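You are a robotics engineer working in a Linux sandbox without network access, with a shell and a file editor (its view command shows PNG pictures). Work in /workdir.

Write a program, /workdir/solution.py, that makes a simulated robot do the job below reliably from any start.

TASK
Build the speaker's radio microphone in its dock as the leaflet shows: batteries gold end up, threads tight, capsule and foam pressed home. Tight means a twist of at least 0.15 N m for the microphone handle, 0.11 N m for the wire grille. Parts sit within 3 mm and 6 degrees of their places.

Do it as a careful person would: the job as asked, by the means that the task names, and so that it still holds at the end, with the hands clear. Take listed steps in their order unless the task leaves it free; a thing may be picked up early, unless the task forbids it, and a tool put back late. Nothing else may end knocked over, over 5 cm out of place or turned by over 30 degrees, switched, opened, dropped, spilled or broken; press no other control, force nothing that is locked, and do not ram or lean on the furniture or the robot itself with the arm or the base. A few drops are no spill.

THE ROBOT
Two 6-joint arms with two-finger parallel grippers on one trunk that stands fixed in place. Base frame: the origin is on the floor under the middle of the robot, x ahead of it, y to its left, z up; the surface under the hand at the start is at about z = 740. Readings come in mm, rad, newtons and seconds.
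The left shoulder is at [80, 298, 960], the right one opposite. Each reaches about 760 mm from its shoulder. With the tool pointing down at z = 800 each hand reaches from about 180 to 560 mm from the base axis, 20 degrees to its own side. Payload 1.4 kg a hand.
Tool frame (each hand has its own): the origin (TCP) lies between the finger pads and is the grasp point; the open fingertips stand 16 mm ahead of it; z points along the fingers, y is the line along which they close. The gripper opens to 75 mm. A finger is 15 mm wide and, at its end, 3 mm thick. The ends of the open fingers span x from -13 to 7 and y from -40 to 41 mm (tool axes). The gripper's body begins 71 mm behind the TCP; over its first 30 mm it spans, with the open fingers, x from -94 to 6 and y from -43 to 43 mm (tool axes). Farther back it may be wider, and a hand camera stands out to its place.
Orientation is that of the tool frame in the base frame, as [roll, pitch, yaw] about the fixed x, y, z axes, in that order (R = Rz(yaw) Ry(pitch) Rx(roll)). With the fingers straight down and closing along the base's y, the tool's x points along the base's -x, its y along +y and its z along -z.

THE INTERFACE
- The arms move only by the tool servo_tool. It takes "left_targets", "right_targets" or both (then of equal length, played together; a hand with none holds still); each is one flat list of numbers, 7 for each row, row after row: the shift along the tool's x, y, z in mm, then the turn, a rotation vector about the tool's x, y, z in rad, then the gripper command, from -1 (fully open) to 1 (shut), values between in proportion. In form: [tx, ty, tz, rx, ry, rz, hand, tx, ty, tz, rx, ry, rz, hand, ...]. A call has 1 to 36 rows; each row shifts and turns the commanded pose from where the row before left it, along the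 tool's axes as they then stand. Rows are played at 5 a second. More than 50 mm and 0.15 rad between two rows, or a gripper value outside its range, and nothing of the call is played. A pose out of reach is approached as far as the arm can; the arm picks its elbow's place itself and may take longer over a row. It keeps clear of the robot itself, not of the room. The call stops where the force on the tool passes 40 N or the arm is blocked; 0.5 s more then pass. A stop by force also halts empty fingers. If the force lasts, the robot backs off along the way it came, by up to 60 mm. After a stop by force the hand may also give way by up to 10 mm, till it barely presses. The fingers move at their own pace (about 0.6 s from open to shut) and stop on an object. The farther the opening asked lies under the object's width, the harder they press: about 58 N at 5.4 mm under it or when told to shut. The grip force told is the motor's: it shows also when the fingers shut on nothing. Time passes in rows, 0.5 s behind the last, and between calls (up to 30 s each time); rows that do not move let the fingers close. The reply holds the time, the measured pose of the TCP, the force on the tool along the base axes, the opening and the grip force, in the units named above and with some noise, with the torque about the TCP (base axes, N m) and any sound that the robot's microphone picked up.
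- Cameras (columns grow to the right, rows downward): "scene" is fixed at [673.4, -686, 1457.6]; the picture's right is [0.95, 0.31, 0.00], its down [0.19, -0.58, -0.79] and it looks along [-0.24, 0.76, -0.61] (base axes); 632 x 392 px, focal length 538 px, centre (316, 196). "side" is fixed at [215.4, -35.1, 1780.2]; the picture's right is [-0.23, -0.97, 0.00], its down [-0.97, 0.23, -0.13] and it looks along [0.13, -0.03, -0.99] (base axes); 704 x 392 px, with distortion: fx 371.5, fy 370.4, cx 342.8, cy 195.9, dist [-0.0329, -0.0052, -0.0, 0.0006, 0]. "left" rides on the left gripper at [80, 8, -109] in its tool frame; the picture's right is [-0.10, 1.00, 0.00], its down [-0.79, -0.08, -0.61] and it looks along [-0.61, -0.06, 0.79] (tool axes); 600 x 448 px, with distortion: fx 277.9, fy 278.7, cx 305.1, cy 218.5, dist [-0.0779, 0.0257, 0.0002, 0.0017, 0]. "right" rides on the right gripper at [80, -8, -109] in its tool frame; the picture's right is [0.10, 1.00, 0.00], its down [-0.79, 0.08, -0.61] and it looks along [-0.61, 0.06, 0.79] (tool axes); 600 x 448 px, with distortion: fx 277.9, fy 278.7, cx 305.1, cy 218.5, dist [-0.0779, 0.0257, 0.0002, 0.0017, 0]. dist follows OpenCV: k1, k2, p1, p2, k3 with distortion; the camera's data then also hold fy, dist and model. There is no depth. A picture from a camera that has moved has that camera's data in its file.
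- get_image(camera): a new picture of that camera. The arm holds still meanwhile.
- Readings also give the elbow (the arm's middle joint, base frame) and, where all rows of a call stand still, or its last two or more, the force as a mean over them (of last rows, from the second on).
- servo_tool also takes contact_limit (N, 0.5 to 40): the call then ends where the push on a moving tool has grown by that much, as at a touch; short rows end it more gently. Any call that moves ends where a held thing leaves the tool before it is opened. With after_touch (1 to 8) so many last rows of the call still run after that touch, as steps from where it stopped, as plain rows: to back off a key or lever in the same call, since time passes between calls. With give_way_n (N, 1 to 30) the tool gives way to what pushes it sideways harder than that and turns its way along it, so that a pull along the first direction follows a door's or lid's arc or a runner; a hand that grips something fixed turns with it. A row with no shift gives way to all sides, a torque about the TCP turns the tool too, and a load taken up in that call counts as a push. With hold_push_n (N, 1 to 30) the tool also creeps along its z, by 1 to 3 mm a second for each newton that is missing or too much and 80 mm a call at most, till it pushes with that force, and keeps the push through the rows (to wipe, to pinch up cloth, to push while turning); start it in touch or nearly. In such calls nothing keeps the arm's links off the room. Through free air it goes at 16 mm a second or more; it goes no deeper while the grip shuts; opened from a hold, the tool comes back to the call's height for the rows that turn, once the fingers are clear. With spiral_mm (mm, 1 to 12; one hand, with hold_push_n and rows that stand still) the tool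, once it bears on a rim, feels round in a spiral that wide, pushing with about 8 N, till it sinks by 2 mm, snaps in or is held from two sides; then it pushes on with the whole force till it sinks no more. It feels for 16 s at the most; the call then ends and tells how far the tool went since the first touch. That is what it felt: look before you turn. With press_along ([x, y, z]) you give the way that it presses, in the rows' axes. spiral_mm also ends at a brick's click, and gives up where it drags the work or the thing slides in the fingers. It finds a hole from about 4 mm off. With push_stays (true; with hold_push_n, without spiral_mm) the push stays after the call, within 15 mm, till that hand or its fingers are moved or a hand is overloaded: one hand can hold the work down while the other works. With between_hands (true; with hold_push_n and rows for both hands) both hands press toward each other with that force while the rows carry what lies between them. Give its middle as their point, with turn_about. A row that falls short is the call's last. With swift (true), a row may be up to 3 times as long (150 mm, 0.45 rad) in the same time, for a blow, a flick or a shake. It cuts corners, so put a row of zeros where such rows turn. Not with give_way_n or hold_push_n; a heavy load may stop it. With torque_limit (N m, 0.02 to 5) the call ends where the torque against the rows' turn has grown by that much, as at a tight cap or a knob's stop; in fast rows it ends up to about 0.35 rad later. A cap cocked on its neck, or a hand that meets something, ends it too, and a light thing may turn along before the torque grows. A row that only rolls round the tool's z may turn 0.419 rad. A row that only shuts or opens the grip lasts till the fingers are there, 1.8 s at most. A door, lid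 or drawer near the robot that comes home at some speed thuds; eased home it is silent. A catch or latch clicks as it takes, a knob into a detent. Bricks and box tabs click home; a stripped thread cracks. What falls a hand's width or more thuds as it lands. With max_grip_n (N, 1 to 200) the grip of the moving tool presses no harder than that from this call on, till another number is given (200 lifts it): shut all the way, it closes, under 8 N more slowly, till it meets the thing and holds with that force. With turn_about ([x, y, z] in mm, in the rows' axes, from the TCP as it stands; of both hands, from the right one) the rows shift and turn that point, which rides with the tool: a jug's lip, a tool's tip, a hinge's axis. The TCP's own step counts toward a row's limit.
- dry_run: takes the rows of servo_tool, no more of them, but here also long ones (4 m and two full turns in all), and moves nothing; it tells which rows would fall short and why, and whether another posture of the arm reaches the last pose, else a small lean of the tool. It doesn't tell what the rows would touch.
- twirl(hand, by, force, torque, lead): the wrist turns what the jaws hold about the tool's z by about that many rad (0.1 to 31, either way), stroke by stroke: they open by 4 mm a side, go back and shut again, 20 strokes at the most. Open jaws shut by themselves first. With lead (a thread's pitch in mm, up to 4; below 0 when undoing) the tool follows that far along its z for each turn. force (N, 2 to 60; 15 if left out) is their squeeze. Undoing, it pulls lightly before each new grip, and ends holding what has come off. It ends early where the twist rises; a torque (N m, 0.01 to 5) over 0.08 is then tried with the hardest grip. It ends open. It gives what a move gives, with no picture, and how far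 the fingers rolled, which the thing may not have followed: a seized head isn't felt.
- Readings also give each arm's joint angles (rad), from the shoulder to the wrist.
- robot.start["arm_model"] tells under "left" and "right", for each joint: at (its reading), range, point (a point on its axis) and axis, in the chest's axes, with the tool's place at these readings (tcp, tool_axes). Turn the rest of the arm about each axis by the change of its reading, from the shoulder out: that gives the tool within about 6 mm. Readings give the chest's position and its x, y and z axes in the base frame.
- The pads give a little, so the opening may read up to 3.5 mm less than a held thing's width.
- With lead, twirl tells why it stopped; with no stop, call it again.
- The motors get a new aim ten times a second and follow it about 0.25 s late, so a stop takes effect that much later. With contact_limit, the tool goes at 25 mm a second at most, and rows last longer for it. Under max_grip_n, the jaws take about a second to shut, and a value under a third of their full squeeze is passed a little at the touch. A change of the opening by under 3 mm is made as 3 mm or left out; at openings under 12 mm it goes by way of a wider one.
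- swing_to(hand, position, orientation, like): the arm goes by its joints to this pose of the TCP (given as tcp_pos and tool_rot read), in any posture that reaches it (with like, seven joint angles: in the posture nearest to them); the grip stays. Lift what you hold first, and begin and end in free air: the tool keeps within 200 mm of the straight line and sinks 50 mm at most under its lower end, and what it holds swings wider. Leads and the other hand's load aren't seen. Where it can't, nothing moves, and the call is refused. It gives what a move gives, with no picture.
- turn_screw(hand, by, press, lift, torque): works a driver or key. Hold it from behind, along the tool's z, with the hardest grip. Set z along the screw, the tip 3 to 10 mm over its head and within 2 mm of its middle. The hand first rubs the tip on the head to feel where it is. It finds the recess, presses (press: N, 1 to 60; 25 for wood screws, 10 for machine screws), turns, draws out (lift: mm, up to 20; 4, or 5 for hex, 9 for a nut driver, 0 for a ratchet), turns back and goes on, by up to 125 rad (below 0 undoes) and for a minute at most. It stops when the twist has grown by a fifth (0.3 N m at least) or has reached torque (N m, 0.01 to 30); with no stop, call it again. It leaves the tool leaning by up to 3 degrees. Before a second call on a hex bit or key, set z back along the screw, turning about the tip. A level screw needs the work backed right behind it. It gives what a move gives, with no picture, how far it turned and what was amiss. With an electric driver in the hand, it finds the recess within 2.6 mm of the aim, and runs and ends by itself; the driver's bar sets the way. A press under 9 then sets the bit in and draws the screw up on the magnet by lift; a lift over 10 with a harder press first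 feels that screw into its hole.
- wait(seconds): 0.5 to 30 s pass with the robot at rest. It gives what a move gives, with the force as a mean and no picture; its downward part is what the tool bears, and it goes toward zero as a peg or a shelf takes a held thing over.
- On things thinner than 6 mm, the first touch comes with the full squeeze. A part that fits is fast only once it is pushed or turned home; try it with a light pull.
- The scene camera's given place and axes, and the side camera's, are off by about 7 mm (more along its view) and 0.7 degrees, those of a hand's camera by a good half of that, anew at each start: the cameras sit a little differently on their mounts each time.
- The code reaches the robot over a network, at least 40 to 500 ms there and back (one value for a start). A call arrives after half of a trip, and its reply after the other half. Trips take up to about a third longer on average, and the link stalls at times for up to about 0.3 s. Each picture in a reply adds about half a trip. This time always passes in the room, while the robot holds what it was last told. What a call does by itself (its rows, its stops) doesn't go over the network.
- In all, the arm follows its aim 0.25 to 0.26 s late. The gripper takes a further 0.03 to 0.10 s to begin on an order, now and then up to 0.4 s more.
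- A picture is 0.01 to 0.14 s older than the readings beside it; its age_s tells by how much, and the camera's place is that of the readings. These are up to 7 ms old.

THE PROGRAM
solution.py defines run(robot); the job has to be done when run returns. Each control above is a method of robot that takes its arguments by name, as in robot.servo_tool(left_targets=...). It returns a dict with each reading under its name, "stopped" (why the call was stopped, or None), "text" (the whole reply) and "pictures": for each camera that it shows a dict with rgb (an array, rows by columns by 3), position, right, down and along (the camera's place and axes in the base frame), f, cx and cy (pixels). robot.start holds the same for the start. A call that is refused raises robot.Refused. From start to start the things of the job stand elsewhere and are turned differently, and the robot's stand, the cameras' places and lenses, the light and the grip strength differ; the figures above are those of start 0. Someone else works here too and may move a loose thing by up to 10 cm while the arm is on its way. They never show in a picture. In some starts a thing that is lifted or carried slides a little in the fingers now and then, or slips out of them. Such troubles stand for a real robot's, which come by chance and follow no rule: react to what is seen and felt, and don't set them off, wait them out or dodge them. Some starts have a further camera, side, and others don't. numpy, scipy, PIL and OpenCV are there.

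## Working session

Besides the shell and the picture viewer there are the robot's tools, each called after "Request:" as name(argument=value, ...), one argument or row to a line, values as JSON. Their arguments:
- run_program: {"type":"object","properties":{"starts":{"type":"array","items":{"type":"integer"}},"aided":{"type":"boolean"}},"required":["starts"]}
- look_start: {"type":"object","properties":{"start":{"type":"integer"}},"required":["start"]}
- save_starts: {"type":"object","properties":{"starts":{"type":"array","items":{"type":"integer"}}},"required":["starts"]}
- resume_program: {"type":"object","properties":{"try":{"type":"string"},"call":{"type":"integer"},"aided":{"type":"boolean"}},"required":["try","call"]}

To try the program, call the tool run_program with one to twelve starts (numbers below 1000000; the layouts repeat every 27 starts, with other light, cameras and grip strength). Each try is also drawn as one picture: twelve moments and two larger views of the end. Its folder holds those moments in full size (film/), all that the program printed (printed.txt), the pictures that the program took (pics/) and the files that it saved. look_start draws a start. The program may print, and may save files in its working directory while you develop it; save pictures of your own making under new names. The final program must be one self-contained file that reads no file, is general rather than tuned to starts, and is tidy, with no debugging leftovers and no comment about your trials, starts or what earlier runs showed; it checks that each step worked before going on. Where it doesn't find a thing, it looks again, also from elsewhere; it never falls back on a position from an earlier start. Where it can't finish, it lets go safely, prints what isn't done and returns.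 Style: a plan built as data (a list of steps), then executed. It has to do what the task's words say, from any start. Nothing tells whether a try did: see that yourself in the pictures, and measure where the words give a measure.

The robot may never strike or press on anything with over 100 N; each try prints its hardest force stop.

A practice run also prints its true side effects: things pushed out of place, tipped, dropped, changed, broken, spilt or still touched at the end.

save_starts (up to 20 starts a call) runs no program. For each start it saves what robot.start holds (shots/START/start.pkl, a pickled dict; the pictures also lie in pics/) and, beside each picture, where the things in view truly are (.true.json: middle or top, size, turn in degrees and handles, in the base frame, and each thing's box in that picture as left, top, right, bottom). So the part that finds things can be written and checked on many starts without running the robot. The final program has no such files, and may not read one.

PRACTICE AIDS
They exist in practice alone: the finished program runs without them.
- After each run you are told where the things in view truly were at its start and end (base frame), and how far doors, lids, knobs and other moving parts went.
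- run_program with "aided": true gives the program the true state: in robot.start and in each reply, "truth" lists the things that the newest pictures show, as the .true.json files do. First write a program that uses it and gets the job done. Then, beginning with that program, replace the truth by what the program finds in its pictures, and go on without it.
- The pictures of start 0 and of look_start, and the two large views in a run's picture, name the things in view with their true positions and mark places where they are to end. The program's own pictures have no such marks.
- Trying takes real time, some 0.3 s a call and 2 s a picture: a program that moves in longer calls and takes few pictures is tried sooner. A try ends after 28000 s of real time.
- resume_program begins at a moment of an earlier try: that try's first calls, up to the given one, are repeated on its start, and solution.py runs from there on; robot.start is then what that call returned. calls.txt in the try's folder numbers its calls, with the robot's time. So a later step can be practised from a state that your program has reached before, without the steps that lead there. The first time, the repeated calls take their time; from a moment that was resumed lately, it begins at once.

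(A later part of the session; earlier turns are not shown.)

```bash
cd /workdir && cat src/g_cell.py src/h_finding.py
```

```text
# ---------------------------------------------------------------- the robot at its table

PARTS = ['dock', 'barrel', 'battery', 'battery', 'handle', 'six-sided ring', 'channel ring', 'capsule', 'grille',
         'foam']
FIXTURES = ['cell holder', 'capsule holder']
SHELF = block(250, 920, 790, 865, 45)
HIGH_BENDS = (0, 1.7, 1.35), (.1, 1.25, 1.1), (.5, .85, .8)


class Cell:
    """Moves the arms clear of what is known, and keeps the belief up to date from pictures."""

    def __init__(self, robot):
        self.robot, self.belief = robot, Belief()
        self.arms = [Arm(name, robot.start, self.belief) for name in ('left', 'right')]
        self.things = [Thing(self.belief, name, SHAPES[name]) for name in PARTS + FIXTURES]
        self.dock, self.parts = self.things[0], self.things[:len(PARTS)]
        self.low, self.high = np.array([150., -450.]), np.array([480., 450.])
        self.reply, self.heard, self.active = robot.start, '', self.arms[0]

    def other(self, arm):
        return self.arms[arm is self.arms[0]]

    def known(self):
        return [t for t in self.things if t.known]

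    def stack(self):
        return [t for t in self.known() if t.name == 'dock' or t.stacked]

    def call(self, control, **arguments):
        try:
            self.reply = getattr(self.robot, control)(**arguments)
        except self.robot.Refused as refusal:
            raise Setback(f'a call was refused: {refusal}') from None
        self.heard += str(self.reply.get('heard', ''))
        for arm in self.arms:
            arm.read(self.reply)
        return self.reply

    def play(self, arm, rows, **options):
        """Plays rows; tells why they stopped, or None."""
        self.active = arm
        for i in range(0, len(rows), 36):
            flat = [number for row in rows[i:i + 36] for number in row]
            stopped = self.call('servo_tool', **{arm.name + '_targets': flat}, **options)['stopped']
            if stopped:
                arm.halt()
                return stopped
        return None

    def anchor(self, arm):
        """A stop leaves the commanded pose in doubt; a swing to where the arm stands sets it anew."""
        arm.halt()
        T, arm.droop, arm.adrift = arm.chain.fk(arm.aim), np.zeros(6), False
        self.call('swing_to', hand=arm.name, position=T[:3, 3].tolist(), like=np.insert(arm.aim, 2, 0).tolist(),
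                  orientation=Rotation.from_matrix(T[:3, :3]).as_euler('xyz').tolist())

    def follow(self, arm, path, pace=1., free=True, push=0., **options):
        """Moves along joint angles. In free air, what the arm misses its goal by is learnt as droop."""
        aims, lag = arm.aims(path, pace, push)
        stopped = self.play(arm, arm.rows(arm.chain.fk(np.vstack([arm.aim, aims]))), **options)
        arm.lag = lag
        if not stopped:
            arm.aim = aims[-1]
            miss = path[-1] - arm.q
            if free and np.abs(miss).max() > .2:
                arm.halt()
                raise Setback(f'the {arm.name} arm did not arrive')
            if free and arm.force[2] < 4:
                arm.droop = np.clip(arm.droop + np.where(np.abs(miss) > .012, .9, .4) * miss, -.06, .06)
        elif 'torque' not in stopped and not ('blocked' in stopped and arm.has_only_sagged(path[-1])):
            raise Setback(f'the {arm.name} arm was stopped: {stopped}')

    def slide(self, arm, goal, pace=1., **options):
        """Moves the tool along a straight line."""
        start = arm.world()
        swing = rotvec(goal[:3, :3] @ start[:3, :3].T)
        t = np.linspace(0, 1, int(max(norm((goal - start)[:3, 3]) / 20, norm(swing) / .2)) + 2)[1:, None]
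        poses = frame(start[:3, 3] + t * (goal - start)[:3, 3], rot(t * swing) @ start[:3, :3])
        self.follow(arm, [arm.reach(T) for T in poses], pace, **options)

    def settle(self, arm, goal, within=1.5, tries=3):
        for _ in range(tries):
            if arm.miss(goal) > within:
                self.follow(arm, [arm.reach(goal)])

    def open(self, arm, opening):
        arm.opening, arm.grip = min(opening, FULL_OPENING), None
        self.play(arm, arm.rows([frame()] * 2))

    def clasp(self, arm, grip):
        arm.opening, arm.grip = 0, grip
        self.play(arm, arm.rows([frame()] * 2), max_grip_n=grip.force)

    def clearance(self, arm, q, opening, ignore=(), load=None, alone=False):
        """The least gap, mm, between the arm in each posture and everything else; `load` is points in tool axes."""
        P, r = arm.balls(q, opening)
        hand, own = slice(0, len(r) - 10), slice(len(r) - 4, len(r))
        gaps = [(norm(P[:, hand, None] - P[:, None, own]) - r[hand, None] - r[own]).min((1, 2))]
        if load is not None:
            P, r = np.concatenate([apply(arm.fk(q), load), P], 1), np.r_[np.zeros(len(load)), r]
        if not alone:
            other = self.other(arm)
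            Q, s = other.balls(other.q, other.width)
            Q, s, big = Q[s > 9], s[s > 9], r > 9
            gaps.append((norm(P[:, big, None] - Q) - r[big, None] - s).min((1, 2)) - 25)
        x, y, height = P[..., 0], P[..., 1], P[..., 2] - TABLE
        field = [self.low, self.high] + [t.middle()[:2] + 8 * X[:2] for t in self.parts if t.known and not t.parent]
        (_, right), (back, left) = np.min(field, 0), np.max(field, 0)
        beside = np.maximum(right - y, y - left)
        field = np.min([(back + 15 + .7 * height - x) * .8, np.maximum(60 - beside, height - 90)], 0)
        gaps += [(field - r).min(1), (SHELF.gap(P) - r)[:, :-4].min(1)]
        gaps.append((height - r * np.where(r > 4, 1.4, 1))[:, r > 0].min(1) * 2 + 6)
        for thing in self.things:
            if thing.known and thing not in ignore and thing is not arm.load:
                gaps.append((thing.shape.gap(apply(inv(thing.world()), P)) - r).min(1))
        return np.min(gaps, 0)

    def back_off(self, arm):
        """Lifts the hand straight up till it and its load are clear."""
        Q = arm.ik(raised(arm.world(), np.arange(0, 130, 10)))
        Q = Q[np.cumprod(arm.room(Q) > -.02) > 0]
        if len(Q) > 1:
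            clear = self.clearance(arm, Q, arm.width, load=arm.load_points()) > 15
            self.follow(arm, Q[:max(clear.argmax() if clear.any() else len(Q), 2) + 1], .4, free=False)

    def route(self, arm, goal):
        """The shortest clear way by the joints to that posture, over up to two stops."""
        start, opening, load = arm.q, max(arm.width, arm.opening), arm.load_points()
        stops = []
        for q in (start, goal):
            T = arm.fk(q)
            inward = unit((arm.base.pose[:3, 3] - T[:3, 3]) * [1, 1, 0])
            stops += [arm.ik(frame(up * Z + back * inward) @ T)
                      for up, back in ((50, 0), (110, 0), (170, 0), (0, 70), (70, 70), (140, 140), (50, -60))]
            stops += [np.r_[q[0], *bends, np.pi / 2, q[5]] for bends in HIGH_BENDS]
        most_sag = max(MOST_SAG, *arm.sag(np.array([start, goal]), arm.burden()))
        stops = [q for q in stops if arm.room(q) > .02 and arm.sag(q, arm.burden()) <= most_sag]
        ways = [[]] + [[a] for a in stops] + [[a, b] for a in stops for b in stops if a is not b]
        ways = [np.array([start, *way, goal]) for way in ways]
        ends = self.clearance(arm, np.array([start, goal]), opening, load=load)
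        best, best_slack = None, -np.inf
        for way in sorted(ways, key=lambda w: norm(np.diff(w, axis=0) * [1, 1, 1, .6, .6, .3]).sum()):
            Q = np.vstack([np.linspace(a, b, int(np.abs((b - a) * [1, 1, 1, .6, .6, .4]).max() / .04) + 2)
                           for a, b in zip(way, way[1:])])
            P = arm.fk(Q)[:, :3, 3]
            need = np.min([0 * P[:, 0] + 30, *(ends[i] - 3 + .2 * norm(P - P[i]) for i in (0, -1))], 0)
            slack = (self.clearance(arm, Q, opening, load=load) - need).min()
            if load is not None:
                L = apply(arm.fk(Q), load)
                overhang = self.low[0] - 15 - L[..., 0].mean(1).min()
                slack = min(slack, (L[..., 2].min(1) - TABLE - need + 10).min(), -min(overhang / 10, 10))
            if slack > best_slack:
                best, best_slack = way[1:], slack
            if slack >= 0:
                break
        if best_slack < -12:
            raise Setback(f'the {arm.name} arm has no clear way')
        return best

    def travel(self, arm, goal):
        if arm.adrift:
            self.anchor(arm)
        self.follow(arm, self.route(arm, goal), .45 if arm.load else 1)

    def park(self, arm):
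        above_base = frame(arm.base.pose[:3, 3] * [1, 1, 0] + 1010 * Z)
        goal = arm.ik(above_base @ turn(Z, .9 * arm.side) @ frame(240 * X) @ DOWN)
        if np.abs(goal - arm.q).max() > .2:
            self.travel(arm, goal)

    def bodies(self):
        return self.things + [body for arm in self.arms for body in (arm.palm, *arm.fingers.values())]

    def look(self, arm):
        """Takes a picture and fuses all that is recognised in it."""
        for _ in range(4):
            data = self.robot.get_image(camera=arm.name)['pictures'][arm.name]
            if not arm.has_crept(data):
                break
            self.call('wait', seconds=.5)
        view = View(Picture(data, arm.woods), arm.camera, self.bodies())
        if not arm.load:
            for thing in arm.fingers.values():
                fit = view.fit(thing)
                if fit and fit.score > .6:
                    view.adopt(thing, fit)
        view.align(self.things)
        for thing in sorted(self.known(), key=lambda t: -t.shape.size / norm(apply(view.placed(t), t.shape.middle))):
            view.track(thing)
        return view
# ---------------------------------------------------------------- finding things

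SURVEY = [(290, 330, 980, 0, 0), (420, 340, 980, 15, 25), (380, 400, 980, -70, 10), (440, 190, 960, -40, 28),
          (400, 30, 950, -15, 25), (280, 30, 960, -55, 0), (270, 170, 970, 15, -3)]
SWEEPS = [((0, 0, 0), 0), ((25, 40, -15), 30), ((25, -40, -15), -25)]
SLOPES = {'dock': [0], 'barrel': [0, 90, 180], 'battery': [0, 90, 180], 'handle': [90, 0, 180], 'six-sided ring': [0],
          'channel ring': [0], 'capsule': [90, 180, 0], 'grille': [0, 79, 100, 119, 140, 159, 180],
          'foam': [0, 90, 120, 150, 180], 'cell holder': [0], 'capsule holder': [0]}
REVERSIBLE = ['barrel', 'battery', 'handle', 'capsule']
DEPTH = 220
FROM_ABOVE = (SPINS[::2, None, None] @ turn(Y, np.radians([[0], [-20], [-40]])) @ DOWN @ SPINS[::6]).reshape(-1, 4, 4)
Sighting = namedtuple('Sighting', 'score name view pixel attitude level')


def resting(shape, place, attitude=np.eye(4)):
    """The pose on the table with that attitude and the shape's middle over `place`."""
    lowest = apply(attitude, shape.points - shape.middle)[:, 2].min()
    return frame([*place[:2], TABLE - lowest]) @ attitude @ frame(-shape.middle)


def attitudes(name, perched):
    """The ways in which a thing may rest on the table or on something else, each as a list of its turns."""
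    shape = SHAPES[name]
    for slope in np.radians(range(0, 181 if shape.height > 10 else 91, 18) if perched else SLOPES[name]):
        if np.sin(slope) < .01:
            yield turn(Z, np.radians(np.arange(0, 360 / shape.folds, 12) if shape.folds else [0])) @ turn(Y, slope)
        else:
            rolls = turn(Z, np.arange(4) * np.pi / 2 / shape.folds if shape.folds else [0])
            yield (SPINS[:, None] @ turn(Y, slope) @ rolls).reshape(-1, 4, 4)


def rivals(thing, attitude):
    """The attitudes that may be mistaken for that one: end for end or, with a ball that seems to lie, upright."""
    if thing.name in REVERSIBLE:
        return [attitude @ DOWN]
    return [frame()] if thing.shape.ball and attitude[2, 2] < .9 else []


class Finder(Cell):
    """Finds things as patches of their colour that nothing known explains, and vets each find in other pictures."""

    def missing(self):
        return [t for t in self.things if t.pose is None]

    def recall(self, view):
        view.camera.parent.moved_to(view.reading)

    def return_to_now(self):
        for arm in self.arms:
            arm.read(self.reply)

    def under(self, view, pixel, shape, attitude, level=None):
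        """The pose whose middle shows at that pixel, resting on the table or with the middle at that level."""
        C = view.camera.world()
        ray = C[:3, :3] @ view.picture.ray(pixel)
        lowest = apply(resting(shape, (0, 0), attitude), shape.middle)[2]
        lift = max(level - lowest, 0) if level else 0
        return raised(resting(shape, C[:3, 3] + ray * (lowest + lift - C[2, 3]) / min(ray[2], -.05), attitude), lift)

    def explained(self, view, bodies):
        """The pixels that those bodies cover."""
        mask = np.zeros(view.picture.classes.shape, np.uint8)
        for body in bodies:
            for solid in body.shape.solids if body.known else ():
                P = apply(view.placed(body), solid.points)
                P = P[P[:, 2] > .5 * norm(P[:, :2])]
                if len(P) > 2:
                    cv2.fillConvexPoly(mask, cv2.convexHull(np.round(view.picture.pixel(P)).astype(np.int32)), 1)
        return cv2.dilate(mask, np.ones((5, 5), np.uint8)) > 0

    def blobs(self, picture, shape, free):
        """The boxes round patches of a shape's colours. Grey runs into white paper, so its dark part counts too."""
        mask = np.isin(picture.classes, shape.colours[shape.colours != OTHER]) & free
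        masks, light, square, boxes = [mask], picture.tones[..., 0], np.ones((3, 3), np.uint8), np.zeros((0, 4))
        if GREY in shape.colours and mask.any():
            masks.append(mask & (light < .7 * np.percentile(light[mask], 90)))
        for mask in masks:
            mask = cv2.morphologyEx(mask.astype(np.uint8), cv2.MORPH_CLOSE, square)
            if shape.radius > 20:
                mask = cv2.morphologyEx(mask, cv2.MORPH_OPEN, square)
            for *box, area in cv2.connectedComponentsWithStats(mask)[2][1:]:
                if area >= 20 and (np.abs(boxes - box).max(1) > max(box[2:]) / 4).all():
                    boxes = np.vstack([boxes, box])
        return boxes

    def patches(self, view, name, free):
        """The middles of the patches that have about the colour and size of that thing."""
        shape, pic, eye = SHAPES[name], view.picture, view.camera.world()[:3, 3]
        for u, v, w, h in self.blobs(pic, shape, free):
            pixel = np.array([u + (w - 1) / 2, v + (h - 1) / 2])
            middle = apply(self.under(view, pixel, shape, frame()), shape.middle)
            corners = unit(pic.ray(pixel + np.array([[-w, 0], [w, 0], [0, -h], [0, h]]) / 2))
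            span = norm(corners[::2] - corners[1::2]).max() * norm(middle - eye)
            fits = .7 * min(shape.size, 2 * shape.radius) < span < 2.6 * shape.size
            if fits and 120 < middle[0] < 820 and abs(middle[1]) < 620:
                yield pixel

    def sight(self, view, name, pixel, level=None):
        """The pose of that thing which fits best round a pixel."""
        shape, to_camera, found = SHAPES[name], inv(view.camera.world()), []
        sigma = [3, 3, 10, .15, .15, .15] if level else [3, 3, 5, .05, .05, .15]
        for rank, turns in enumerate(attitudes(name, level)):
            W = self.under(view, pixel, shape, turns[0], level)
            blockers, middle, tries = view.blockers(shape, to_camera @ W), apply(W, shape.middle), []
            reach = int(min(3 + .35 * shape.size * view.picture.focal[0] / apply(to_camera, middle)[2], 25))
            for attitude in turns:
                line = view.outline(shape, to_camera @ frame(middle) @ attitude @ frame(-shape.middle), blockers, 4)
                if line and line.share > .5:
                    tries.append((*view.search(line.pixels, line.normals, (reach / 3.5) ** 2 * np.eye(2)), attitude))
            for shift, _, attitude in sorted(tries, key=lambda t: -t[1])[:3]:
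                W = self.under(view, pixel + shift, shape, attitude, level)
                A = adjoint(inv(W) @ frame(apply(W, shape.middle)))
                fit = view.fit_shape(shape, to_camera @ W, blockers, A * np.square(sigma) @ A.T)
                if fit and fit.count > 20:
                    W = W @ step(fit.step)
                    found.append(Sighting(fit.score * fit.share ** .5 * (.93 if rank and not level else 1), name, view,
                                          view.picture.pixel(apply(to_camera @ W, shape.middle)),
                                          frame(R=W[:3, :3]) if level else attitude, level))
        return max(found, key=lambda s: s.score, default=None)

    def vet(self, thing, sighting, views, bar):
        """Takes a sighting or its rival into the belief, whichever fits better, if most pictures bear it out."""
        before, view = self.belief.snapshot(), sighting.view
        best, best_score = before, .55 if sighting.level else bar
        for attitude in (sighting.attitude, *rivals(thing, sighting.attitude)):
            self.belief.restore(before)
            self.recall(view)
            thing.lay(self.under(view, sighting.pixel, thing.shape, attitude, sighting.level), 60, .2)
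            if sighting.level:
                thing.loosen(thing.spread([0, 0, 8, .15, .15, 0], frame(thing.middle())))
            view.pin(thing, sighting.pixel, 2)
            scores = []
            for other in sorted(views, key=lambda v: (v.camera is not view.camera, norm(v.reading - view.reading))):
                self.recall(other)
                other.track(thing)
                if other.shows(thing):
                    scores.append(other.seen[thing].score)
            if np.sum(np.array(scores) > bar) >= max(2, .55 * len(scores)) and np.mean(scores) > best_score:
                best, best_score = self.belief.snapshot(), np.mean(scores)
        self.belief.restore(best)

    def hunt(self, views, names):
        """Looks on the table for the missing things of those names."""
        sightings = []
        for view in views:
            self.recall(view)
            free = ~self.explained(view, view.bodies)
            for name in dict.fromkeys(t.name for t in self.missing() if t.name in names):
                sightings += [self.sight(view, name, pixel) for pixel in self.patches(view, name, free)]
        vetted = []
        for s in sorted((s for s in sightings if s and s.score > .4), key=lambda s: -s.score):
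            thing = next((t for t in self.missing() if t.name == s.name), None)
            if thing and vetted.count(thing) < 10:
                self.recall(s.view)
                middles = [apply(s.view.placed(t), t.shape.middle) for t in self.known()]
                if all(norm(np.cross(m, unit(s.view.picture.ray(s.pixel)))) > 12 for m in middles):
                    vetted.append(thing)
                    self.vet(thing, s, views, .45 if s.name in FIXTURES else .52)
        self.return_to_now()

    def crossings(self, views, thing):
        """The likeliest places, on the table or on a thing, where lines of sight to patches of a part's colour meet."""
        lines, places, colours = [], [], set(thing.shape.colours) - {OTHER}
        for view in views:
            self.recall(view)
            alike = [body for body in view.bodies if colours & set(body.shape.colours)]
            C, pixels = view.camera.world(), self.patches(view, thing.name, ~self.explained(view, alike))
            lines += [(C[:3, 3], unit(C[:3, :3] @ view.picture.ray(pixel))) for pixel in pixels]
        for eye, ray in lines:
            P = eye + np.outer((TABLE + np.arange(4, 220, 3) - eye[2]) / min(ray[2], -.05), ray)
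            support = sum(np.exp(-(2 * norm(np.cross(P - e, r)) / thing.shape.size) ** 2) for e, r in lines)
            gaps = [P[:, 2] - TABLE - 15] + [t.shape.gap(apply(inv(t.world()), P)) for t in self.known()]
            support *= np.min(gaps, 0) < thing.shape.size + 5
            support *= ((P[:, :2] > self.low - 100) & (P[:, :2] < self.high + 100)).all(1)
            places.append((support.max(), P[support.argmax()]))
        self.return_to_now()
        best = []
        for support, place in sorted(places, key=lambda p: -p[0]):
            if support > 1.3 and all(norm(place - other) > 15 for other in best):
                best.append(place)
        return best[:4]

    def sight_jointly(self, views, name, place, perched):
        """The pose of that thing near a place which fits best in the nearest pictures taken together."""
        shape, steps, lookouts, found = SHAPES[name], np.arange(-18, 18.1, 1.5), [], []
        shifts = np.stack(np.meshgrid(steps, steps, steps if perched else [0]), -1).reshape(-1, 3)
        for view in views:
            self.recall(view)
            C, pic = inv(view.camera.world()), view.picture
            middle, blockers = apply(C, place), view.blockers(shape, C @ frame(place - shape.middle))
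            if middle[2] > 50 and pic.inside(pic.pixel(middle), 15) and not view.hidden(middle[None], blockers)[0]:
                offsets = np.round(pic.pixel(apply(C, place + shifts)) - pic.pixel(middle)).astype(int).clip(-40, 40)
                lookouts.append((norm(middle), view, C, blockers, offsets))
        lookouts = sorted(lookouts, key=lambda lookout: lookout[0])[:5]
        for attitude in np.concatenate(list(attitudes(name, perched))) if len(lookouts) > 1 else ():
            W = frame(place) @ attitude @ frame(-shape.middle) if perched else resting(shape, place, attitude)
            total = np.zeros(len(shifts))
            for _, view, C, blockers, offsets in lookouts:
                if line := view.outline(shape, C @ W, blockers, 4):
                    reach = np.abs(offsets).max()
                    fits = cv2.dilate(view.picture.match(line.pixels, line.normals, reach), np.ones((3, 3)))
                    total += fits[offsets[:, 1] + reach, offsets[:, 0] + reach] * line.share ** .5
            _, view, C, _, _ = lookouts[0]
            middle = apply(W, shape.middle) + shifts[total.argmax()]
            found.append(Sighting(total.max() / len(lookouts) * (.9 if perched else 1), name, view,
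                                  view.picture.pixel(apply(C, middle)), attitude, middle[2] if perched else None))
        return max(found, key=lambda s: s.score, default=None)

    def sight_fallen(self, views, thing, place):
        """The best sightings of a part near a place, on the table and on top of something."""
        perches = [True] if place[2] > TABLE + thing.shape.size + 15 else [True, False]
        sightings = [self.sight_jointly(views, thing.name, place, perched) for perched in perches]
        self.return_to_now()
        return sorted((s for s in sightings if s and s.score > .3), key=lambda s: -s.score)

    def hunt_fallen(self, views, thing):
        """Looks for a part that may lie anyhow, or lean or lie on something, and takes close pictures to make sure."""
        leads = [(self.sight_fallen(views, thing, place), place) for place in self.crossings(views, thing)]
        for _, place in sorted((lead for lead in leads if lead[0]), key=lambda lead: -lead[0][0].score)[:2]:
            if thing.pose is None:
                close = self.inspect(place)
                for sighting in self.sight_fallen(views + close, thing, place):
                    if thing.pose is None:
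                        self.vet(thing, sighting, close, .45)
                self.return_to_now()

    def sweep(self, shift, yaw):
        """Pictures of the whole table from both hands."""
        views = []
        for arm in self.arms:
            self.park(self.other(arm))
            arm.opening = FULL_OPENING
            for x, y, z, heading, tilt in SURVEY:
                q = arm.ik(frame(np.add([x, y * arm.side, z], shift)) @ turn(Z, np.radians(heading + yaw) * arm.side)
                           @ turn(Y, -np.radians(tilt)) @ DOWN)
                if arm.room(q) > .02 and self.clearance(arm, q[None], FULL_OPENING)[0] > 20:
                    self.travel(arm, q)
                    views.append(self.look(arm))
        return views

    def measure_field(self, views):
        """The field is where the things stand, widened to both sides as far as the table shows bare wood."""
        known = self.known()
        middles = np.array([t.middle()[:2] for t in known])
        self.low, self.high = middles.min(0), middles.max(0)
        self.high[0] = max(t.middle()[0] + t.shape.radius * (t.pose[2, 2] > .9) for t in known)
        xs, ys = np.arange(self.low[0], self.low[0] + DEPTH, 6), np.arange(-480, 480, 6)
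        P = np.stack(np.meshgrid(xs, ys, [TABLE]), -1).reshape(-1, 3)
        bare = np.min([t.shape.gap(apply(inv(t.world()), P)) for t in known], 0) < 12
        for view in views:
            self.recall(view)
            Q = apply(inv(view.camera.world()), P)
            uv = view.picture.pixel(Q)
            bare |= (Q[:, 2] > .7 * norm(Q[:, :2])) & view.picture.inside(uv) & (view.picture.class_at(uv) == WOOD)
        ends = np.r_[-480, ys[bare.reshape(len(ys), -1).mean(1) < .9], 480]
        self.low[1] = min(self.low[1], ends[ends < self.low[1]].max(initial=-480) + 12)
        self.high[1] = max(self.high[1], ends[ends > self.high[1]].min(initial=480) - 12)
        self.return_to_now()

    def seek(self, views):
        """One picture does not tell how a fallen grille lies, so it is sought in several at once."""
        for _ in range(2):
            self.hunt(views, set(SHAPES) - {'grille'})
        for thing in self.missing():
            if thing.name in PARTS[1:]:
                self.hunt_fallen(views, thing)

    def survey(self, views, sweeps):
        """Seeks what is missing in those pictures, and then in new ones as long as a part is still missing."""
        views = list(views)
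        self.seek(views)
        for shift, yaw in sweeps:
            if any(thing.pose is None for thing in self.parts):
                views += self.sweep(shift, yaw)
                self.seek(views[-4 * len(SURVEY):])
        return views

    def inspect(self, place):
        """Pictures of a place from as different sides as the nearer arm can take."""
        arm = min(self.arms, key=lambda arm: norm(place - arm.base.pose[:3, 3]))
        self.park(self.other(arm))
        arm.opening = FULL_OPENING
        Q = arm.ik(frame(place) @ FROM_ABOVE @ frame(-140 * Z))
        Q = Q[arm.room(Q) > .05]
        Q = Q[self.clearance(arm, Q, FULL_OPENING) > 25] if len(Q) else Q
        eyes = apply(arm.fk(Q), arm.camera.pose[:3, 3])
        novelty, views = 100 + norm((eyes - place)[:, :2]) / 2, []
        for _ in range(3 * (len(Q) > 0)):
            i = (novelty - 15 * norm(Q - arm.q)).argmax()
            novelty = np.minimum(novelty, norm(eyes - eyes[i]))
            self.travel(arm, Q[i])
            views.append(self.look(arm))
        return views

    def review(self, places):
        """Looks at those places, forgets the things that are not where they were, and seeks them.

        What sits on a forgotten thing is taken to have gone with it. A joined part counts as loose again only if it
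        turns up well away from its seat or, while it is not yet fast, askew.
        """
        views, doubted = [view for place in places for view in self.inspect(place)], []
        for thing in self.known():
            scores = [v.seen[thing].score for v in views if v.shows(thing)]
            if thing.known and scores and np.median(scores) < (.25 if thing.stacked and thing.done else .45):
                doubted.append((thing, thing.parent, thing.pose, thing.world()))
                thing.pose = None
        self.survey(views, SWEEPS)
        for thing, parent, pose, before in doubted:
            if thing.pose is None:
                unmoved = parent or thing.name not in PARTS[1:]
            else:
                moved = norm(thing.middle() - apply(before, thing.shape.middle))
                askew = moved > 4 or abs(thing.world()[:3, 2] @ before[:3, 2]) < .985
                unmoved = parent and moved < 20 and (thing.done or thing.turned or thing.snapped or not askew)
            if unmoved:
                thing.put(parent, pose, [1, 1, 1, .02, .02, .1])
            elif parent or len(self.stack()) == 1:
                thing.done = False
        for thing in self.things:
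            thing.done &= not thing.stacked or thing.parent.done
```

```bash
cd /workdir && cat src/i_planning.py src/j_handling.py
```

```text
# ---------------------------------------------------------------- choosing grasps

PITCHES = np.radians([0, 7, -7, *range(15, 136, 15), *range(-15, -136, -15)])
PAD_SPOTS = [(0, 0), (0, 6), (0, 11), (2, 13), (-2, 13)]
HOP, SHOVE = 7., 35.
# A part may be laid down at these slopes, at these costs. The grille tends to roll away, unless its BALL lies in the
# CRADLE that the bore of the capsule holder makes.
LYING = {90: 1, 79: 14, 119: 12}
BALL, CRADLE = 28.6 * Z, 38.3 * Z
TIP, TIP_CORNERS = frame([-.5, 0, -15.2]), [[-6, 0, 15.2], [6.6, 0, 15.2]]
Hold = namedtuple('Hold', 'pose cost slant')
Grip = namedtuple('Grip', 'width give force holds leeway inside', defaults=[2.2, False])
Goal = namedtuple('Goal', 'pose rise')
Grasps = namedtuple('Grasps', 'poses cost slant grip opening')
Choice = namedtuple('Choice', 'cost arm grasp grip opening direct')


def across(*heights):
    return [Hold(frame(h * Z) @ turn(Y, pitch) @ DOWN @ frame([-x, 0, -ahead]), ahead / 12 + .1 * i, abs(pitch))
            for i, h in enumerate(heights) for pitch in PITCHES for x, ahead in PAD_SPOTS]


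def endwise(length):
    return [Hold(frame(length / 2 * Z) @ turn(X, side * np.pi / 2) @ frame([-x, 0, -ahead]), 4 + ahead / 12, np.pi)
            for side in (-1, 1) for x, ahead in PAD_SPOTS]


def by_wall(radius):
    """One fingertip in the bore, only half way down, so that the ring can start onto the neck."""
    tips = [(frame([0, side * radius, 4.6 + 3 * abs(pitch)]) @ turn(Y, pitch) @ DOWN, pitch)
            for side in (-1, 1) for pitch in np.radians([0, -7, 7, -15])]
    return [Hold(tip @ frame([1, 0, -15.2]), 0, abs(pitch)) for tip, pitch in tips]


# A part is joined in its first grip, slanted by SLANTS at most if that can be helped; a second grip only shifts it.
GRIPS = {
    'dock': [Grip(62, 5, 58, across(24))],
    'barrel': [Grip(36, 5, 45, across(56, 42))],
    'battery': [Grip(13.4, 4, 25, across(42, 28)), Grip(50, 5, 15, endwise(50))],
    'handle': [Grip(38, 5, 58, across(66, 45))],
    'six-sided ring': [Grip(8, 6, 10, by_wall(18), leeway=1.2, inside=True), Grip(44, 16, 4, across(5))],
    'channel ring': [Grip(39.7, 5, 15, across(5))],
    'capsule': [Grip(22.4, 4, 45, across(20)), Grip(32, 5, 20, endwise(32))],
    'grille': [Grip(47.4, 6, 40, across(27))],
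    'foam': [Grip(58.5, 20, 3, across(20))],
}
SLANTS = {'dock': .9, 'barrel': .7, 'battery': .7, 'handle': 1.6, 'six-sided ring': .3, 'channel ring': .6,
          'capsule': 1.6, 'grille': .6, 'foam': .8}


def grasps(name, grip, spare):
    """Tool poses on a part, by spin and kind, with the cost of each and each kind's slant to the part's axis."""
    shape, opening = SHAPES[name], min(grip.width + spare, FULL_OPENING)
    G, cost, slant = (np.array(column, float) for column in zip(*grip.holds))
    cost, balls = np.tile(cost, (len(SPINS), 1)), hand_balls(opening)
    if shape.folds == 6:
        # The pads go on the flats, whereas gaps are measured to the corners.
        cost[np.arange(len(SPINS)) % 4 != 2], balls = np.inf, hand_balls(opening + 7)
    clear = grip.inside | ((shape.gap(apply(G, balls[:, :3])) - balls[:, 3]).min(1) > 1)
    return Grasps(SPINS[:, None] @ G[clear], cost[:, clear], slant[clear], grip, opening)


def headroom(shape, W, T):
    """How far the hand must rise from T for its fingertips to clear a shape at W."""
    top = apply(W, shape.skin)[..., 2].max(-1)
    return np.maximum(top - apply(T, TIP_CORNERS)[..., 2].min(-1) + 14, 40)


def sunk(T, opening):
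    """How far the hand would reach into the table at each tool pose."""
    balls = hand_balls(opening)
    lowest = (T[..., 2, :3] @ balls[:, :3].T - balls[:, 3] * np.where(balls[:, 3] > 4, 1.5, 1)).min(-1)
    return TABLE + .4 - lowest - T[..., 2, 3]


class Planner(Finder):
    """Finds the hand and grasp that bring a part to its goal, by way of the table where no single grasp serves."""

    def strain(self, arm, T, rise, opening, weight=0):
        """A cost for working at each tool pose and `rise` above it; endless where that cannot be done."""
        fine = (sunk(T, opening) <= 0) & (T[..., 2, 2] < .05)
        T, rise = T[fine], np.broadcast_to(rise, fine.shape)[fine]
        cost = np.full(fine.shape, np.inf)
        if len(T):
            lifted = arm.ik(raised(T, rise))
            room = np.minimum(arm.room(arm.ik(T)), arm.room(lifted))
            tight = 8 * np.maximum(.15 - room, 0) + 300 * np.maximum(.045 - room, 0)
            askew = 2 * (1 + T[:, 2, 2]) + 30 * np.maximum(np.abs(T[:, 2, 1]) - .12, 0)
            sagging = 200 * np.maximum(arm.sag(lifted, weight) - MOST_SAG, 0) if weight > 5 else 0
            far = np.maximum(norm((T - arm.base.pose)[:, :2, 3]) - 640, 0) / 8
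            cost[fine] = np.where(room > .006, tight + askew + sagging + far, np.inf)
        return cost

    def crowding(self, arm, T, rise, opening, own=(), close=()):
        """A cost for the nearness of things on the way down to each tool pose; fingers may come near `close` ones."""
        gap = np.full(len(T), np.inf)
        for share in (0, .5, 1):
            q = np.nan_to_num(arm.ik(raised(T, share * np.asarray(rise))))
            gap = np.minimum(gap, self.clearance(arm, q, opening, [*own, *close], alone=True))
        balls = hand_balls(opening)
        for thing in close:
            if thing not in own:
                gaps = thing.shape.gap(apply(inv(thing.world()) @ raised(T, 3), balls[:, :3])) - balls[:, 3]
                gap = np.minimum(gap, (gaps + np.where(balls[:, 3] < 4, 3, -3)).min(1).clip(max=5) * 3 - 6)
        return np.where(gap > 0, np.maximum(14 - gap, 0) / 5 + 3 * np.maximum(4 - gap, 0), np.inf)

    def workable(self, arm, T, rise, opening, own=(), close=(), weight=0):
        cost = self.strain(arm, T, rise, opening, weight)
        fine = np.isfinite(cost)
        if fine.any():
            cost[fine] += self.crowding(arm, T[fine], np.broadcast_to(rise, fine.shape)[fine], opening, own, close)
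        return cost

    def free_spots(self, thing, margin):
        """Places on the table among the things, with the gap that a thing's middle would have there."""
        xs = np.arange(self.low[0] + margin / 6, min(self.high[0] - margin, self.low[0] + DEPTH), 12)
        ys = np.arange(self.low[1] + margin, self.high[1] - margin, 12)
        P = np.stack(np.meshgrid(xs, ys, [TABLE + 5]), -1).reshape(-1, 3)
        others = [t for t in self.known() if t is not thing and not t.parent]
        gaps = [norm((P - t.middle())[:, :2]) - t.shape.radius - 45 * (t.name == 'dock')
                if t.pose[2, 2] > .9 and t.name in PARTS else t.shape.gap(apply(inv(t.pose), P)) for t in others]
        return P, np.min([np.full(len(P), 500), *gaps], 0)

    def way_stations(self, thing):
        """Poses in which a part may be set down to be taken anew, upright or lying, each with a cost."""
        P, gap = self.free_spots(thing, max(thing.shape.radius, 25))
        spare = gap - max(thing.shape.size, 30)
        near, far = np.sort([norm((P - arm.base.pose[:3, 3])[:, :2]) for arm in self.arms], 0)
        cost = np.maximum(45 - spare, 0) / 12 + np.maximum(far - 430, 0) / 120 + np.abs(near - 380) / 150
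        cost += sum(3 * (norm((P - place)[:, :2]) < 50) for place in thing.stops)
        cost[gap < thing.shape.radius + 14] = np.inf
        if thing.held:
            cost += np.maximum(norm((P - thing.parent.base.pose[:3, 3])[:, :2]) - 450, 0) / 8
        stations, upright = [], thing.world()[2, 2] > .9
        for rank in range(8):
            i = cost.argmin()
            if np.isfinite(cost[i]):
                extra = max(45 - spare[i], 0) / 12
                stations.append((resting(thing.shape, P[i]), extra))
                stations += [(resting(thing.shape, P[i], spin @ turn(Y, np.radians(slope))), extra + risk + 9 * upright)
                             for spin in SPINS[::3] for slope, risk in LYING.items()
                             if slope in SLOPES[thing.name] and rank < 3 and spare[i] > 8]
                cost[norm(P - P[i]) < 70] = np.inf
        holder = self.things[-1]
        if thing.name == 'grille' and not upright and holder.known:
            extra = 1 + sum(3 * (norm((holder.middle() - place)[:2]) < 30) for place in thing.stops)
            stations += [(holder.pose @ frame(CRADLE) @ spin @ turn(Y, slope) @ frame(-BALL), extra)
                         for spin in SPINS for slope in np.radians([83, 95, 110, 125])]
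        return stations

    def strains(self, thing, pose, grasp):
        """By arm, spin and kind of grasp, the cost of holding the part at that pose."""
        T = pose @ grasp.poses
        rise = headroom(thing.shape, pose, T)
        return np.array([self.strain(arm, T, rise, grasp.opening, thing.shape.weight) for arm in self.arms])

    def lodging(self, thing, pose, grasp):
        """Likewise for a way station, where it may be turned about its axis at will; the easiest turns are tried."""
        costs = []
        for arm, cost in zip(self.arms, self.strains(thing, pose, grasp)):
            easiest = np.argsort(cost, 0)[:6:2], np.arange(cost.shape[1])
            cost, fine = cost[easiest], np.isfinite(cost[easiest])
            if fine.any():
                T = pose @ grasp.poses[easiest][fine]
                cost[fine] += self.crowding(arm, T, headroom(thing.shape, pose, T), grasp.opening, [thing])
            costs.append(cost.min(0, keepdims=True))
        return np.array(costs)

    def finishes(self, thing, goal, grasp):
        """Likewise for its goal, where it may be turned about its axis as its seat allows."""
        slant, T = SLANTS[thing.name], goal.pose @ grasp.poses
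        rise, fit = np.maximum(headroom(thing.shape, goal.pose, T), goal.rise), grasp.slant < 1.9
        cost = np.full((2, *rise.shape), np.inf)
        for a, arm in enumerate(self.arms):
            cost[a][:, fit] = self.workable(arm, T[:, fit], rise[:, fit], grasp.grip.width + 8, [thing], self.stack(),
                                            thing.shape.weight)
        cost += np.where(grasp.slant > slant, 11 + 3 * (grasp.slant - slant), 4 * (grasp.slant / slant) ** 2)
        return np.minimum(cost, np.roll(cost, 12, 1)) if thing.name == 'barrel' else cost.min(1, keepdims=True)

    def detours(self, thing, goal):
        """The way stations, each with the cost of going on from there to the goal."""
        stations, grasp = self.way_stations(thing), grasps(thing.name, GRIPS[thing.name][0], 16)
        onward = end = self.finishes(thing, goal, grasp).min(1, keepdims=True)
        there = [self.lodging(thing, pose, grasp) + extra for pose, extra in stations]
        for _ in range(2):
            rest = [(cost + grasp.cost.min(0) + onward).min() + HOP for cost in there]
            onward = np.min([end] + [cost + r for cost, r in zip(there, rest)], 0)
        return [(pose, extra + r) for (pose, extra), r in zip(stations, rest) if np.isfinite(r)]

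    def cheapest(self, thing, grasp, onward, best, direct):
        """Improves on a choice if one of these grasps, with that cost of going on, can."""
        W, near = thing.world(), self.stack() if thing.parent else ()
        for arm, total in zip(self.arms, self.strains(thing, W, grasp) + grasp.cost + onward):
            order = np.argsort(total, None)
            for first in range(0, len(order), 100):
                i = np.unravel_index(order[first:first + 100], total.shape)
                if total[i][0] < best.cost:
                    T = W @ grasp.poses[i]
                    cost = total[i] + self.crowding(arm, T, headroom(thing.shape, W, T), grasp.opening, [thing], near)
                    for failed in thing.failed_grasps:
                        cost += 5 * ((np.abs(T - failed) * [40, 40, 40, 1]).max((1, 2)) < 25)
                    if cost.min() < best.cost:
                        best = Choice(cost.min(), arm, grasp.poses[i][cost.argmin()], grasp.grip, grasp.opening, direct)
        return best

    def choose(self, thing, goal=None):
        """The best way to take a part for that goal or, with none, to set it aside; and where it may be set down."""
        kinds = [(grasps(thing.name, grip, spare), penalty)
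                 for grip in GRIPS[thing.name] for spare, penalty in ((20, 0), (9, 4))]
        best, stations = Choice(np.inf, None, None, None, None, False), []
        for grasp, penalty in kinds[:2] if goal else ():
            if best.cost > penalty + 2:
                best = self.cheapest(thing, grasp, self.finishes(thing, goal, grasp) + penalty, best, True)
        if best.cost > HOP + 2:
            stations = self.detours(thing, goal) if goal else self.way_stations(thing)
            for grasp, penalty in kinds if stations else ():
                if best.cost > HOP + penalty + 2:
                    onward = [self.lodging(thing, pose, grasp) + rest for pose, rest in stations]
                    best = self.cheapest(thing, grasp, np.min(onward, 0) + penalty, best, False)
        return best, stations

    def hindrance(self, thing, goal, cost):
        """A loose part without which this one could be taken at a much lower cost."""
        loose = [t for t in self.known() if t.name in PARTS[1:] and t is not thing and not t.parent]
        for other in sorted(loose, key=lambda t: norm(t.middle() - thing.middle()))[:3]:
            pose, other.pose = other.pose, None
            freed = self.choose(thing, goal)[0].cost
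            other.pose = pose
            if freed + HOP + 3 < cost and self.choose(other)[0].cost < 10:
                return other
        return None

    def leeway(self, thing, shift=np.zeros(3)):
        """The gap that a part would have to the other things if it were shifted."""
        P = apply(thing.world(), thing.shape.skin) + shift
        return min(t.shape.gap(apply(inv(t.world()), P)).min() for t in self.known() if t is not thing)

    def best_shove(self, thing):
        """The arm, its first pose and the stroke with which shut fingertips push a part into the open."""
        middle, top = thing.middle(), apply(thing.world(), thing.shape.skin)[:, 2].max()
        turns, best, best_cost = FROM_ABOVE @ TIP, None, 40
        for way in SPINS[:, :3, 0]:
            end = (middle + SHOVE * way)[:2]
            in_field = (end > self.low).all() and (end < self.high).all()
            if in_field and self.leeway(thing, 10 * way) > self.leeway(thing) - 2:
                gain = min(self.leeway(thing, SHOVE * way), 25) - 8 * abs(way @ thing.world()[:3, 2])
                for extra, level in ((0, max(top - 7, middle[2])), (3, middle[2] - 2)):
                    line = np.r_[middle[:2], level] - np.outer(np.arange(80), way)
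                    T = frame(line[(thing.shape.gap(apply(inv(thing.world()), line)) > 10).argmax()]) @ turns
                    for arm in self.arms:
                        cost = self.workable(arm, T, 45, 0) + extra - gain
                        if cost.min() < best_cost:
                            cost += self.workable(arm, frame((SHOVE + 5) * way) @ T, 45, 0, [thing])
                            if cost.min() < best_cost:
                                best, best_cost = (arm, T[cost.argmin()], (SHOVE + 5) * way), cost.min()
        return best

    def shadow(self, thing, P):
        """What it would cost to fetch a part with the microphone standing at each of those places."""
        grip = next(grip for grip in GRIPS[thing.name] if not grip.inside)
        grasp, costs = grasps(thing.name, grip, 12), [np.full(len(P), 40)]
        T = thing.world() @ grasp.poses
        for arm in self.arms:
            hop = np.clip((norm((P - arm.base.pose[:3, 3])[:, :2]) - 420) / 100, 0, 1)
            cost = self.strain(arm, T, 40, grasp.opening) + grasp.cost
            fine = np.flatnonzero(np.isfinite(cost))
            fine = fine[::len(fine) // 150 + 1]
            if len(fine):
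                poses, askew = T.reshape(-1, 4, 4)[fine], grasp.slant[fine % T.shape[1]] > SLANTS[thing.name]
                cost = cost.ravel()[fine] + self.crowding(arm, poses, 40, grasp.opening, [thing, self.dock])
                centres, r = arm.balls(arm.ik(poses), grasp.opening)
                centres, r = centres[:, r > 6], r[r > 6]
                for C, c, regrasp in zip(centres, cost, askew):
                    width = np.where(C[:, 2] - r < TABLE + 25, 56, 28) + r - 300 * (C[:, 2] > TABLE + 270)
                    gap = (norm(P[:, None, :2] - C[:, :2]) - width).min(1)
                    hindered = np.where(gap > 4, np.maximum(30 - gap, 0) / 10, 30)
                    costs.append(c + hindered + HOP * np.maximum(hop, regrasp))
        return np.min(costs, 0)

    def site(self, dock):
        """Where the dock should stand: in good reach from above, and out of the way to the other parts."""
        P, gap = self.free_spots(dock, 56)
        P, gap = np.vstack([P[gap > 64], dock.middle()]), np.r_[gap[gap > 64], 100]
        reach = np.min([norm((P - arm.base.pose[:3, 3])[:, :2]) for arm in self.arms], 0)
        cost = np.maximum(reach - 330, 0) ** 2 / 400 + np.maximum(270 - reach, 0) / 5
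        cost += np.maximum(90 - gap, 0) / 10 + np.maximum(290 - P[:, 0], 0) / 8
        cost[:-1] += HOP
        for thing in self.known():
            if thing.name in PARTS[1:]:
                cost += self.shadow(thing, P)
        return frame([*P[cost.argmin(), :2], TABLE])
# ---------------------------------------------------------------- picking and placing

class Handler(Planner):
    def refit(self, view, thing):
        """Seeks a held part that has slid or swung in the fingers."""
        pose, tries, down = thing.pose, [], -thing.parent.world()[2, :3] * [1, 0, 1]
        for slide in (0, 16, 32):
            for swing in np.radians(np.arange(-60, 61, 12)):
                thing.pose = turn(Y, swing) @ frame(slide * down) @ pose
                fit = view.fit(thing, 6 * thing.play())
                oddity = .15 * abs(swing) + slide / 400
                tries.append((fit.score * fit.share ** .2 - oddity if fit else 0, thing.pose))
        score, moved = max(tries, key=lambda t: t[0])
        thing.pose = pose
        if score > max(view.seen[thing].score + .1, .45):
            thing.pose, thing.sighted = moved, False
            thing.loosen(6 * thing.play())
            view.track(thing)

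    def find_socket(self, view):
        """The dock's turn shows by its socket alone, so that is sought all round."""
        (_, M, blockers), doubt = view.setting(self.dock), np.diag([.5, .5, .3, 0, 0, .08]) ** 2
        angles = np.radians(range(-84, 90, 12))
        fits = [(view.fit_shape(SOCKET, M @ turn(Z, a), blockers, doubt, False), a) for a in angles]
        score, angle = max([(0, 0)] + [(fit.score, a + fit.step[5]) for fit, a in fits if fit and fit.count > 20])
        if score > .5 and abs(angle) > .04:
            self.dock.pose = self.dock.pose @ turn(Z, angle)
            self.dock.loosen(self.dock.spread([0, 0, 0, 0, 0, .03]))

    def belies(self, view, thing):
        """Tells whether a picture speaks against a thing's place. The dock is also borne out by what stands on it."""
        witnesses = self.stack() if thing is self.dock else [thing]
        return view.shows(thing, .3) and all(view.seen[t].score < .35 for t in witnesses if view.shows(t, .3))

    def confirm(self, arm, *things):
        """Takes a picture, and makes sure that those things and the load, unless squashed, are where they should be."""
        for _ in range(2):
            if arm.load and not arm.holds():
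                raise Setback(f'the {arm.load.name} has slipped out')
            view, load = self.look(arm), arm.load if arm.load and arm.grip.give < 10 else None
            if view.shows(load, .15) and view.seen[load].score < .45 and not load.shape.ball:
                self.refit(view, load)
            astray = [t for t in (load, *things) if self.belies(view, t)]
            if not astray:
                if self.stack() == [self.dock] and view.shows(self.dock, .3):
                    self.find_socket(view)
                return view
            self.call('wait', seconds=1)
        raise Setback(f'the {astray[0].name} is not where it should be')

    def locate(self, arm, thing):
        """Looks at a part till it stands still, and takes it to lie in a rival attitude if it shows better so."""
        for _ in range(4):
            before = thing.middle()
            view = self.confirm(arm, thing)
            if norm(thing.middle() - before) < 4:
                break
        for attitude in rivals(thing, frame(R=thing.pose[:3, :3])) if view.shows(thing) and not thing.parent else ():
            belief, score = self.belief.snapshot(), view.seen[thing].score
            perch = apply(thing.pose, thing.shape.points)[:, 2].min() - TABLE
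            thing.lay(raised(resting(thing.shape, thing.middle(), attitude), perch), 6, .15)
            view.track(thing)
            if not view.shows(thing) or view.seen[thing].score < score + .12:
                self.belief.restore(belief)

    def come_down(self, arm, goal):
        """Lowers the open hand, the last stretch slowly."""
        self.slide(arm, raised(goal, 9), .45)
        self.slide(arm, goal, .15)
        self.settle(arm, goal, 3, 3)
        self.settle(arm, goal, 5, 2)
        if norm((arm.world() - goal)[:3, 3]) > 6:
            raise Setback(f'something is in the way of the {arm.name} hand')

    def pick(self, thing, choice):
        """Takes a part up; tells whether it still lay as the grasp was chosen for."""
        arm, planned = choice.arm, thing.world() @ choice.grasp
        self.park(self.other(arm))
        arm.opening = choice.opening
        rise = headroom(thing.shape, thing.world(), planned)
        self.travel(arm, arm.reach(raised(planned, rise)))
        self.locate(arm, thing)
        if norm(unstep(inv(planned) @ thing.world() @ choice.grasp) * [1, 1, 1, 40, 40, 40]) > 12:
            return False
        self.settle(arm, raised(thing.world() @ choice.grasp, rise), 4, 2)
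        self.come_down(arm, thing.world() @ choice.grasp)
        self.confirm(arm, thing)
        goal = thing.world() @ choice.grasp
        self.settle(arm, goal, choice.grip.leeway, 4)
        self.clasp(arm, choice.grip)
        if not arm.holds():
            raise Setback(f'the {thing.name} was missed')
        held = inv(arm.world()) @ thing.world()
        axis, middle = held[:3, 2], apply(held, thing.shape.middle)
        squared = unit(axis * ([0, 1, 0] if abs(axis[1]) > .7 else [1, 0, 1]))
        aside = apply(inv(choice.grasp), thing.shape.middle)[1]
        swings = np.multiply([.01 + abs(aside) / 400, .025, .03], not thing.shape.ball)
        thing.put(arm, frame((aside - middle[1]) * Y) @ turn(np.cross(axis, squared), 1., middle) @ held,
                  [1, .3 + abs(aside) / 25, .8, *swings], frame(middle))
        arm.load, thing.seat = thing, None
        self.slide(arm, raised(goal, rise), .5)
        self.settle(arm, raised(goal, rise), 6, 2)
        self.confirm(arm)
        return True

    def carry(self, arm, poses, rise, cost=0):
        """Brings the held part over the best of those poses, leant a little if need be, and tells which that is."""
        thing = arm.load
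        for lean in LEANS[[0, *range(30, 38)]]:
            T = frame(poses[:, :3, 3]) @ lean @ frame(R=poses[:, :3, :3]) @ inv(thing.pose)
            drop = np.clip(sunk(T, arm.width + 8) + .01, 0, 6)
            rises = np.maximum(headroom(thing.shape, poses, T), rise) - drop
            total = self.workable(arm, raised(T, drop), rises, arm.width + 8, [thing], self.stack(), thing.shape.weight)
            total += cost + drop + .3 * np.abs(np.nan_to_num(arm.ik(T)[:, 5]))
            if np.isfinite(total.min()):
                self.travel(arm, arm.reach(raised(T[total.argmin()], rise)))
                return total.argmin()
        raise Setback(f'the {thing.name} cannot be put there as it is held')

    def line_up(self, arm, goal):
        """Holds the hand at a goal that each new picture may correct."""
        for _ in range(3):
            self.slide(arm, goal(), .3)
            self.settle(arm, goal(), 1.1, 3)
            self.confirm(arm, self.dock)
            if arm.miss(goal()) < 1.8:
                break

    def let_go(self, arm, thing, spare=16):
        """Opens, and lifts the hand clear of the part."""
        self.open(arm, arm.grip.width + spare if arm.grip else arm.opening)
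        arm.load = None
        self.slide(arm, raised(arm.world(), headroom(thing.shape, thing.world(), arm.world())), .45)

    def set_down(self, arm, stations, blind=False):
        """Puts the held part on the table at the best of those poses, each given with a cost."""
        thing = arm.load
        poses = np.concatenate([pose @ SPINS for pose, _ in stations])
        pose = poses[self.carry(arm, poses, 40, np.repeat([cost for _, cost in stations], len(SPINS)))]
        if not blind:
            self.confirm(arm)
        self.slide(arm, raised(pose, 8) @ inv(thing.pose), .45)
        if thing.shape.ball and not blind:
            self.line_up(arm, lambda: raised(pose, 4) @ inv(thing.pose))
        goal = pose @ inv(thing.pose)
        self.settle(arm, raised(goal, 6), 3, 1)
        self.slide(arm, raised(goal, -2.5), .12, free=False, push=thing.shape.ball * 1.5)
        self.follow(arm, [arm.q], free=False, push=arm.burden() + .5)
        thing.lay(pose, 3, .06)
        thing.stops.append(thing.middle())
        self.let_go(arm, thing)
        self.confirm(arm, thing)

    def shove(self, thing):
        """Pushes a part that lies hemmed in out into the open, or tips one that stands on its head, if it can."""
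        low = not thing.parent and thing.middle()[2] < TABLE + 55
        if low and (self.leeway(thing) < 12 or thing.pose[2, 2] < -.9) and (shove := self.best_shove(thing)):
            arm, first, stroke = shove
            self.park(self.other(arm))
            arm.opening = 0
            self.travel(arm, arm.reach(raised(first, 45)))
            self.confirm(arm, thing)
            self.come_down(arm, first)
            self.slide(arm, frame(stroke) @ first, .12, free=False)
            thing.pose = None
            raise Setback(f'the {thing.name} had to be pushed clear')

    def fetch(self, thing, goal):
        """Gets a part into a hand that can take it to its goal."""
        for _ in range(8):
            part, (choice, stations) = thing, self.choose(thing, goal)
            if choice.cost > 2.5 * HOP and (other := self.hindrance(thing, goal, choice.cost)):
                part, (choice, stations) = other, self.choose(other)
            if choice.cost > 3.5 * HOP:
                self.shove(thing)
            if not choice.arm:
                raise Setback(f'no hand can take the {thing.name}')
            part.failed_grasps.append(part.world() @ choice.grasp)
            taken = self.pick(part, choice)
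            part.failed_grasps.pop()
            if taken and choice.direct:
                return choice.arm
            if taken:
                self.set_down(choice.arm, stations)
        raise Setback(f'the {thing.name} does not come into a fit grasp')

    def free_hand(self, arm, blind):
        """Sets down what the hand still holds, in a steady pose if it can, opens it and lifts it clear."""
        thing = arm.load
        if thing and (not arm.holds() or 'left the tool' in str(self.reply.get('stopped'))):
            thing.pose = thing.parent = arm.load = None
        if arm.grip and not arm.load:
            self.open(arm, arm.width + 14)
        self.back_off(arm)
        if arm.load:
            stations, hanging = self.way_stations(thing), SPINS[::6] @ DOWN @ frame(R=thing.pose[:3, :3])
            anyhow = [(resting(thing.shape, pose[:3, 3], attitude), cost + 40)
                      for pose, cost in stations if pose[2, 2] > .9 for attitude in hanging]
            self.set_down(arm, stations + anyhow, blind)
```

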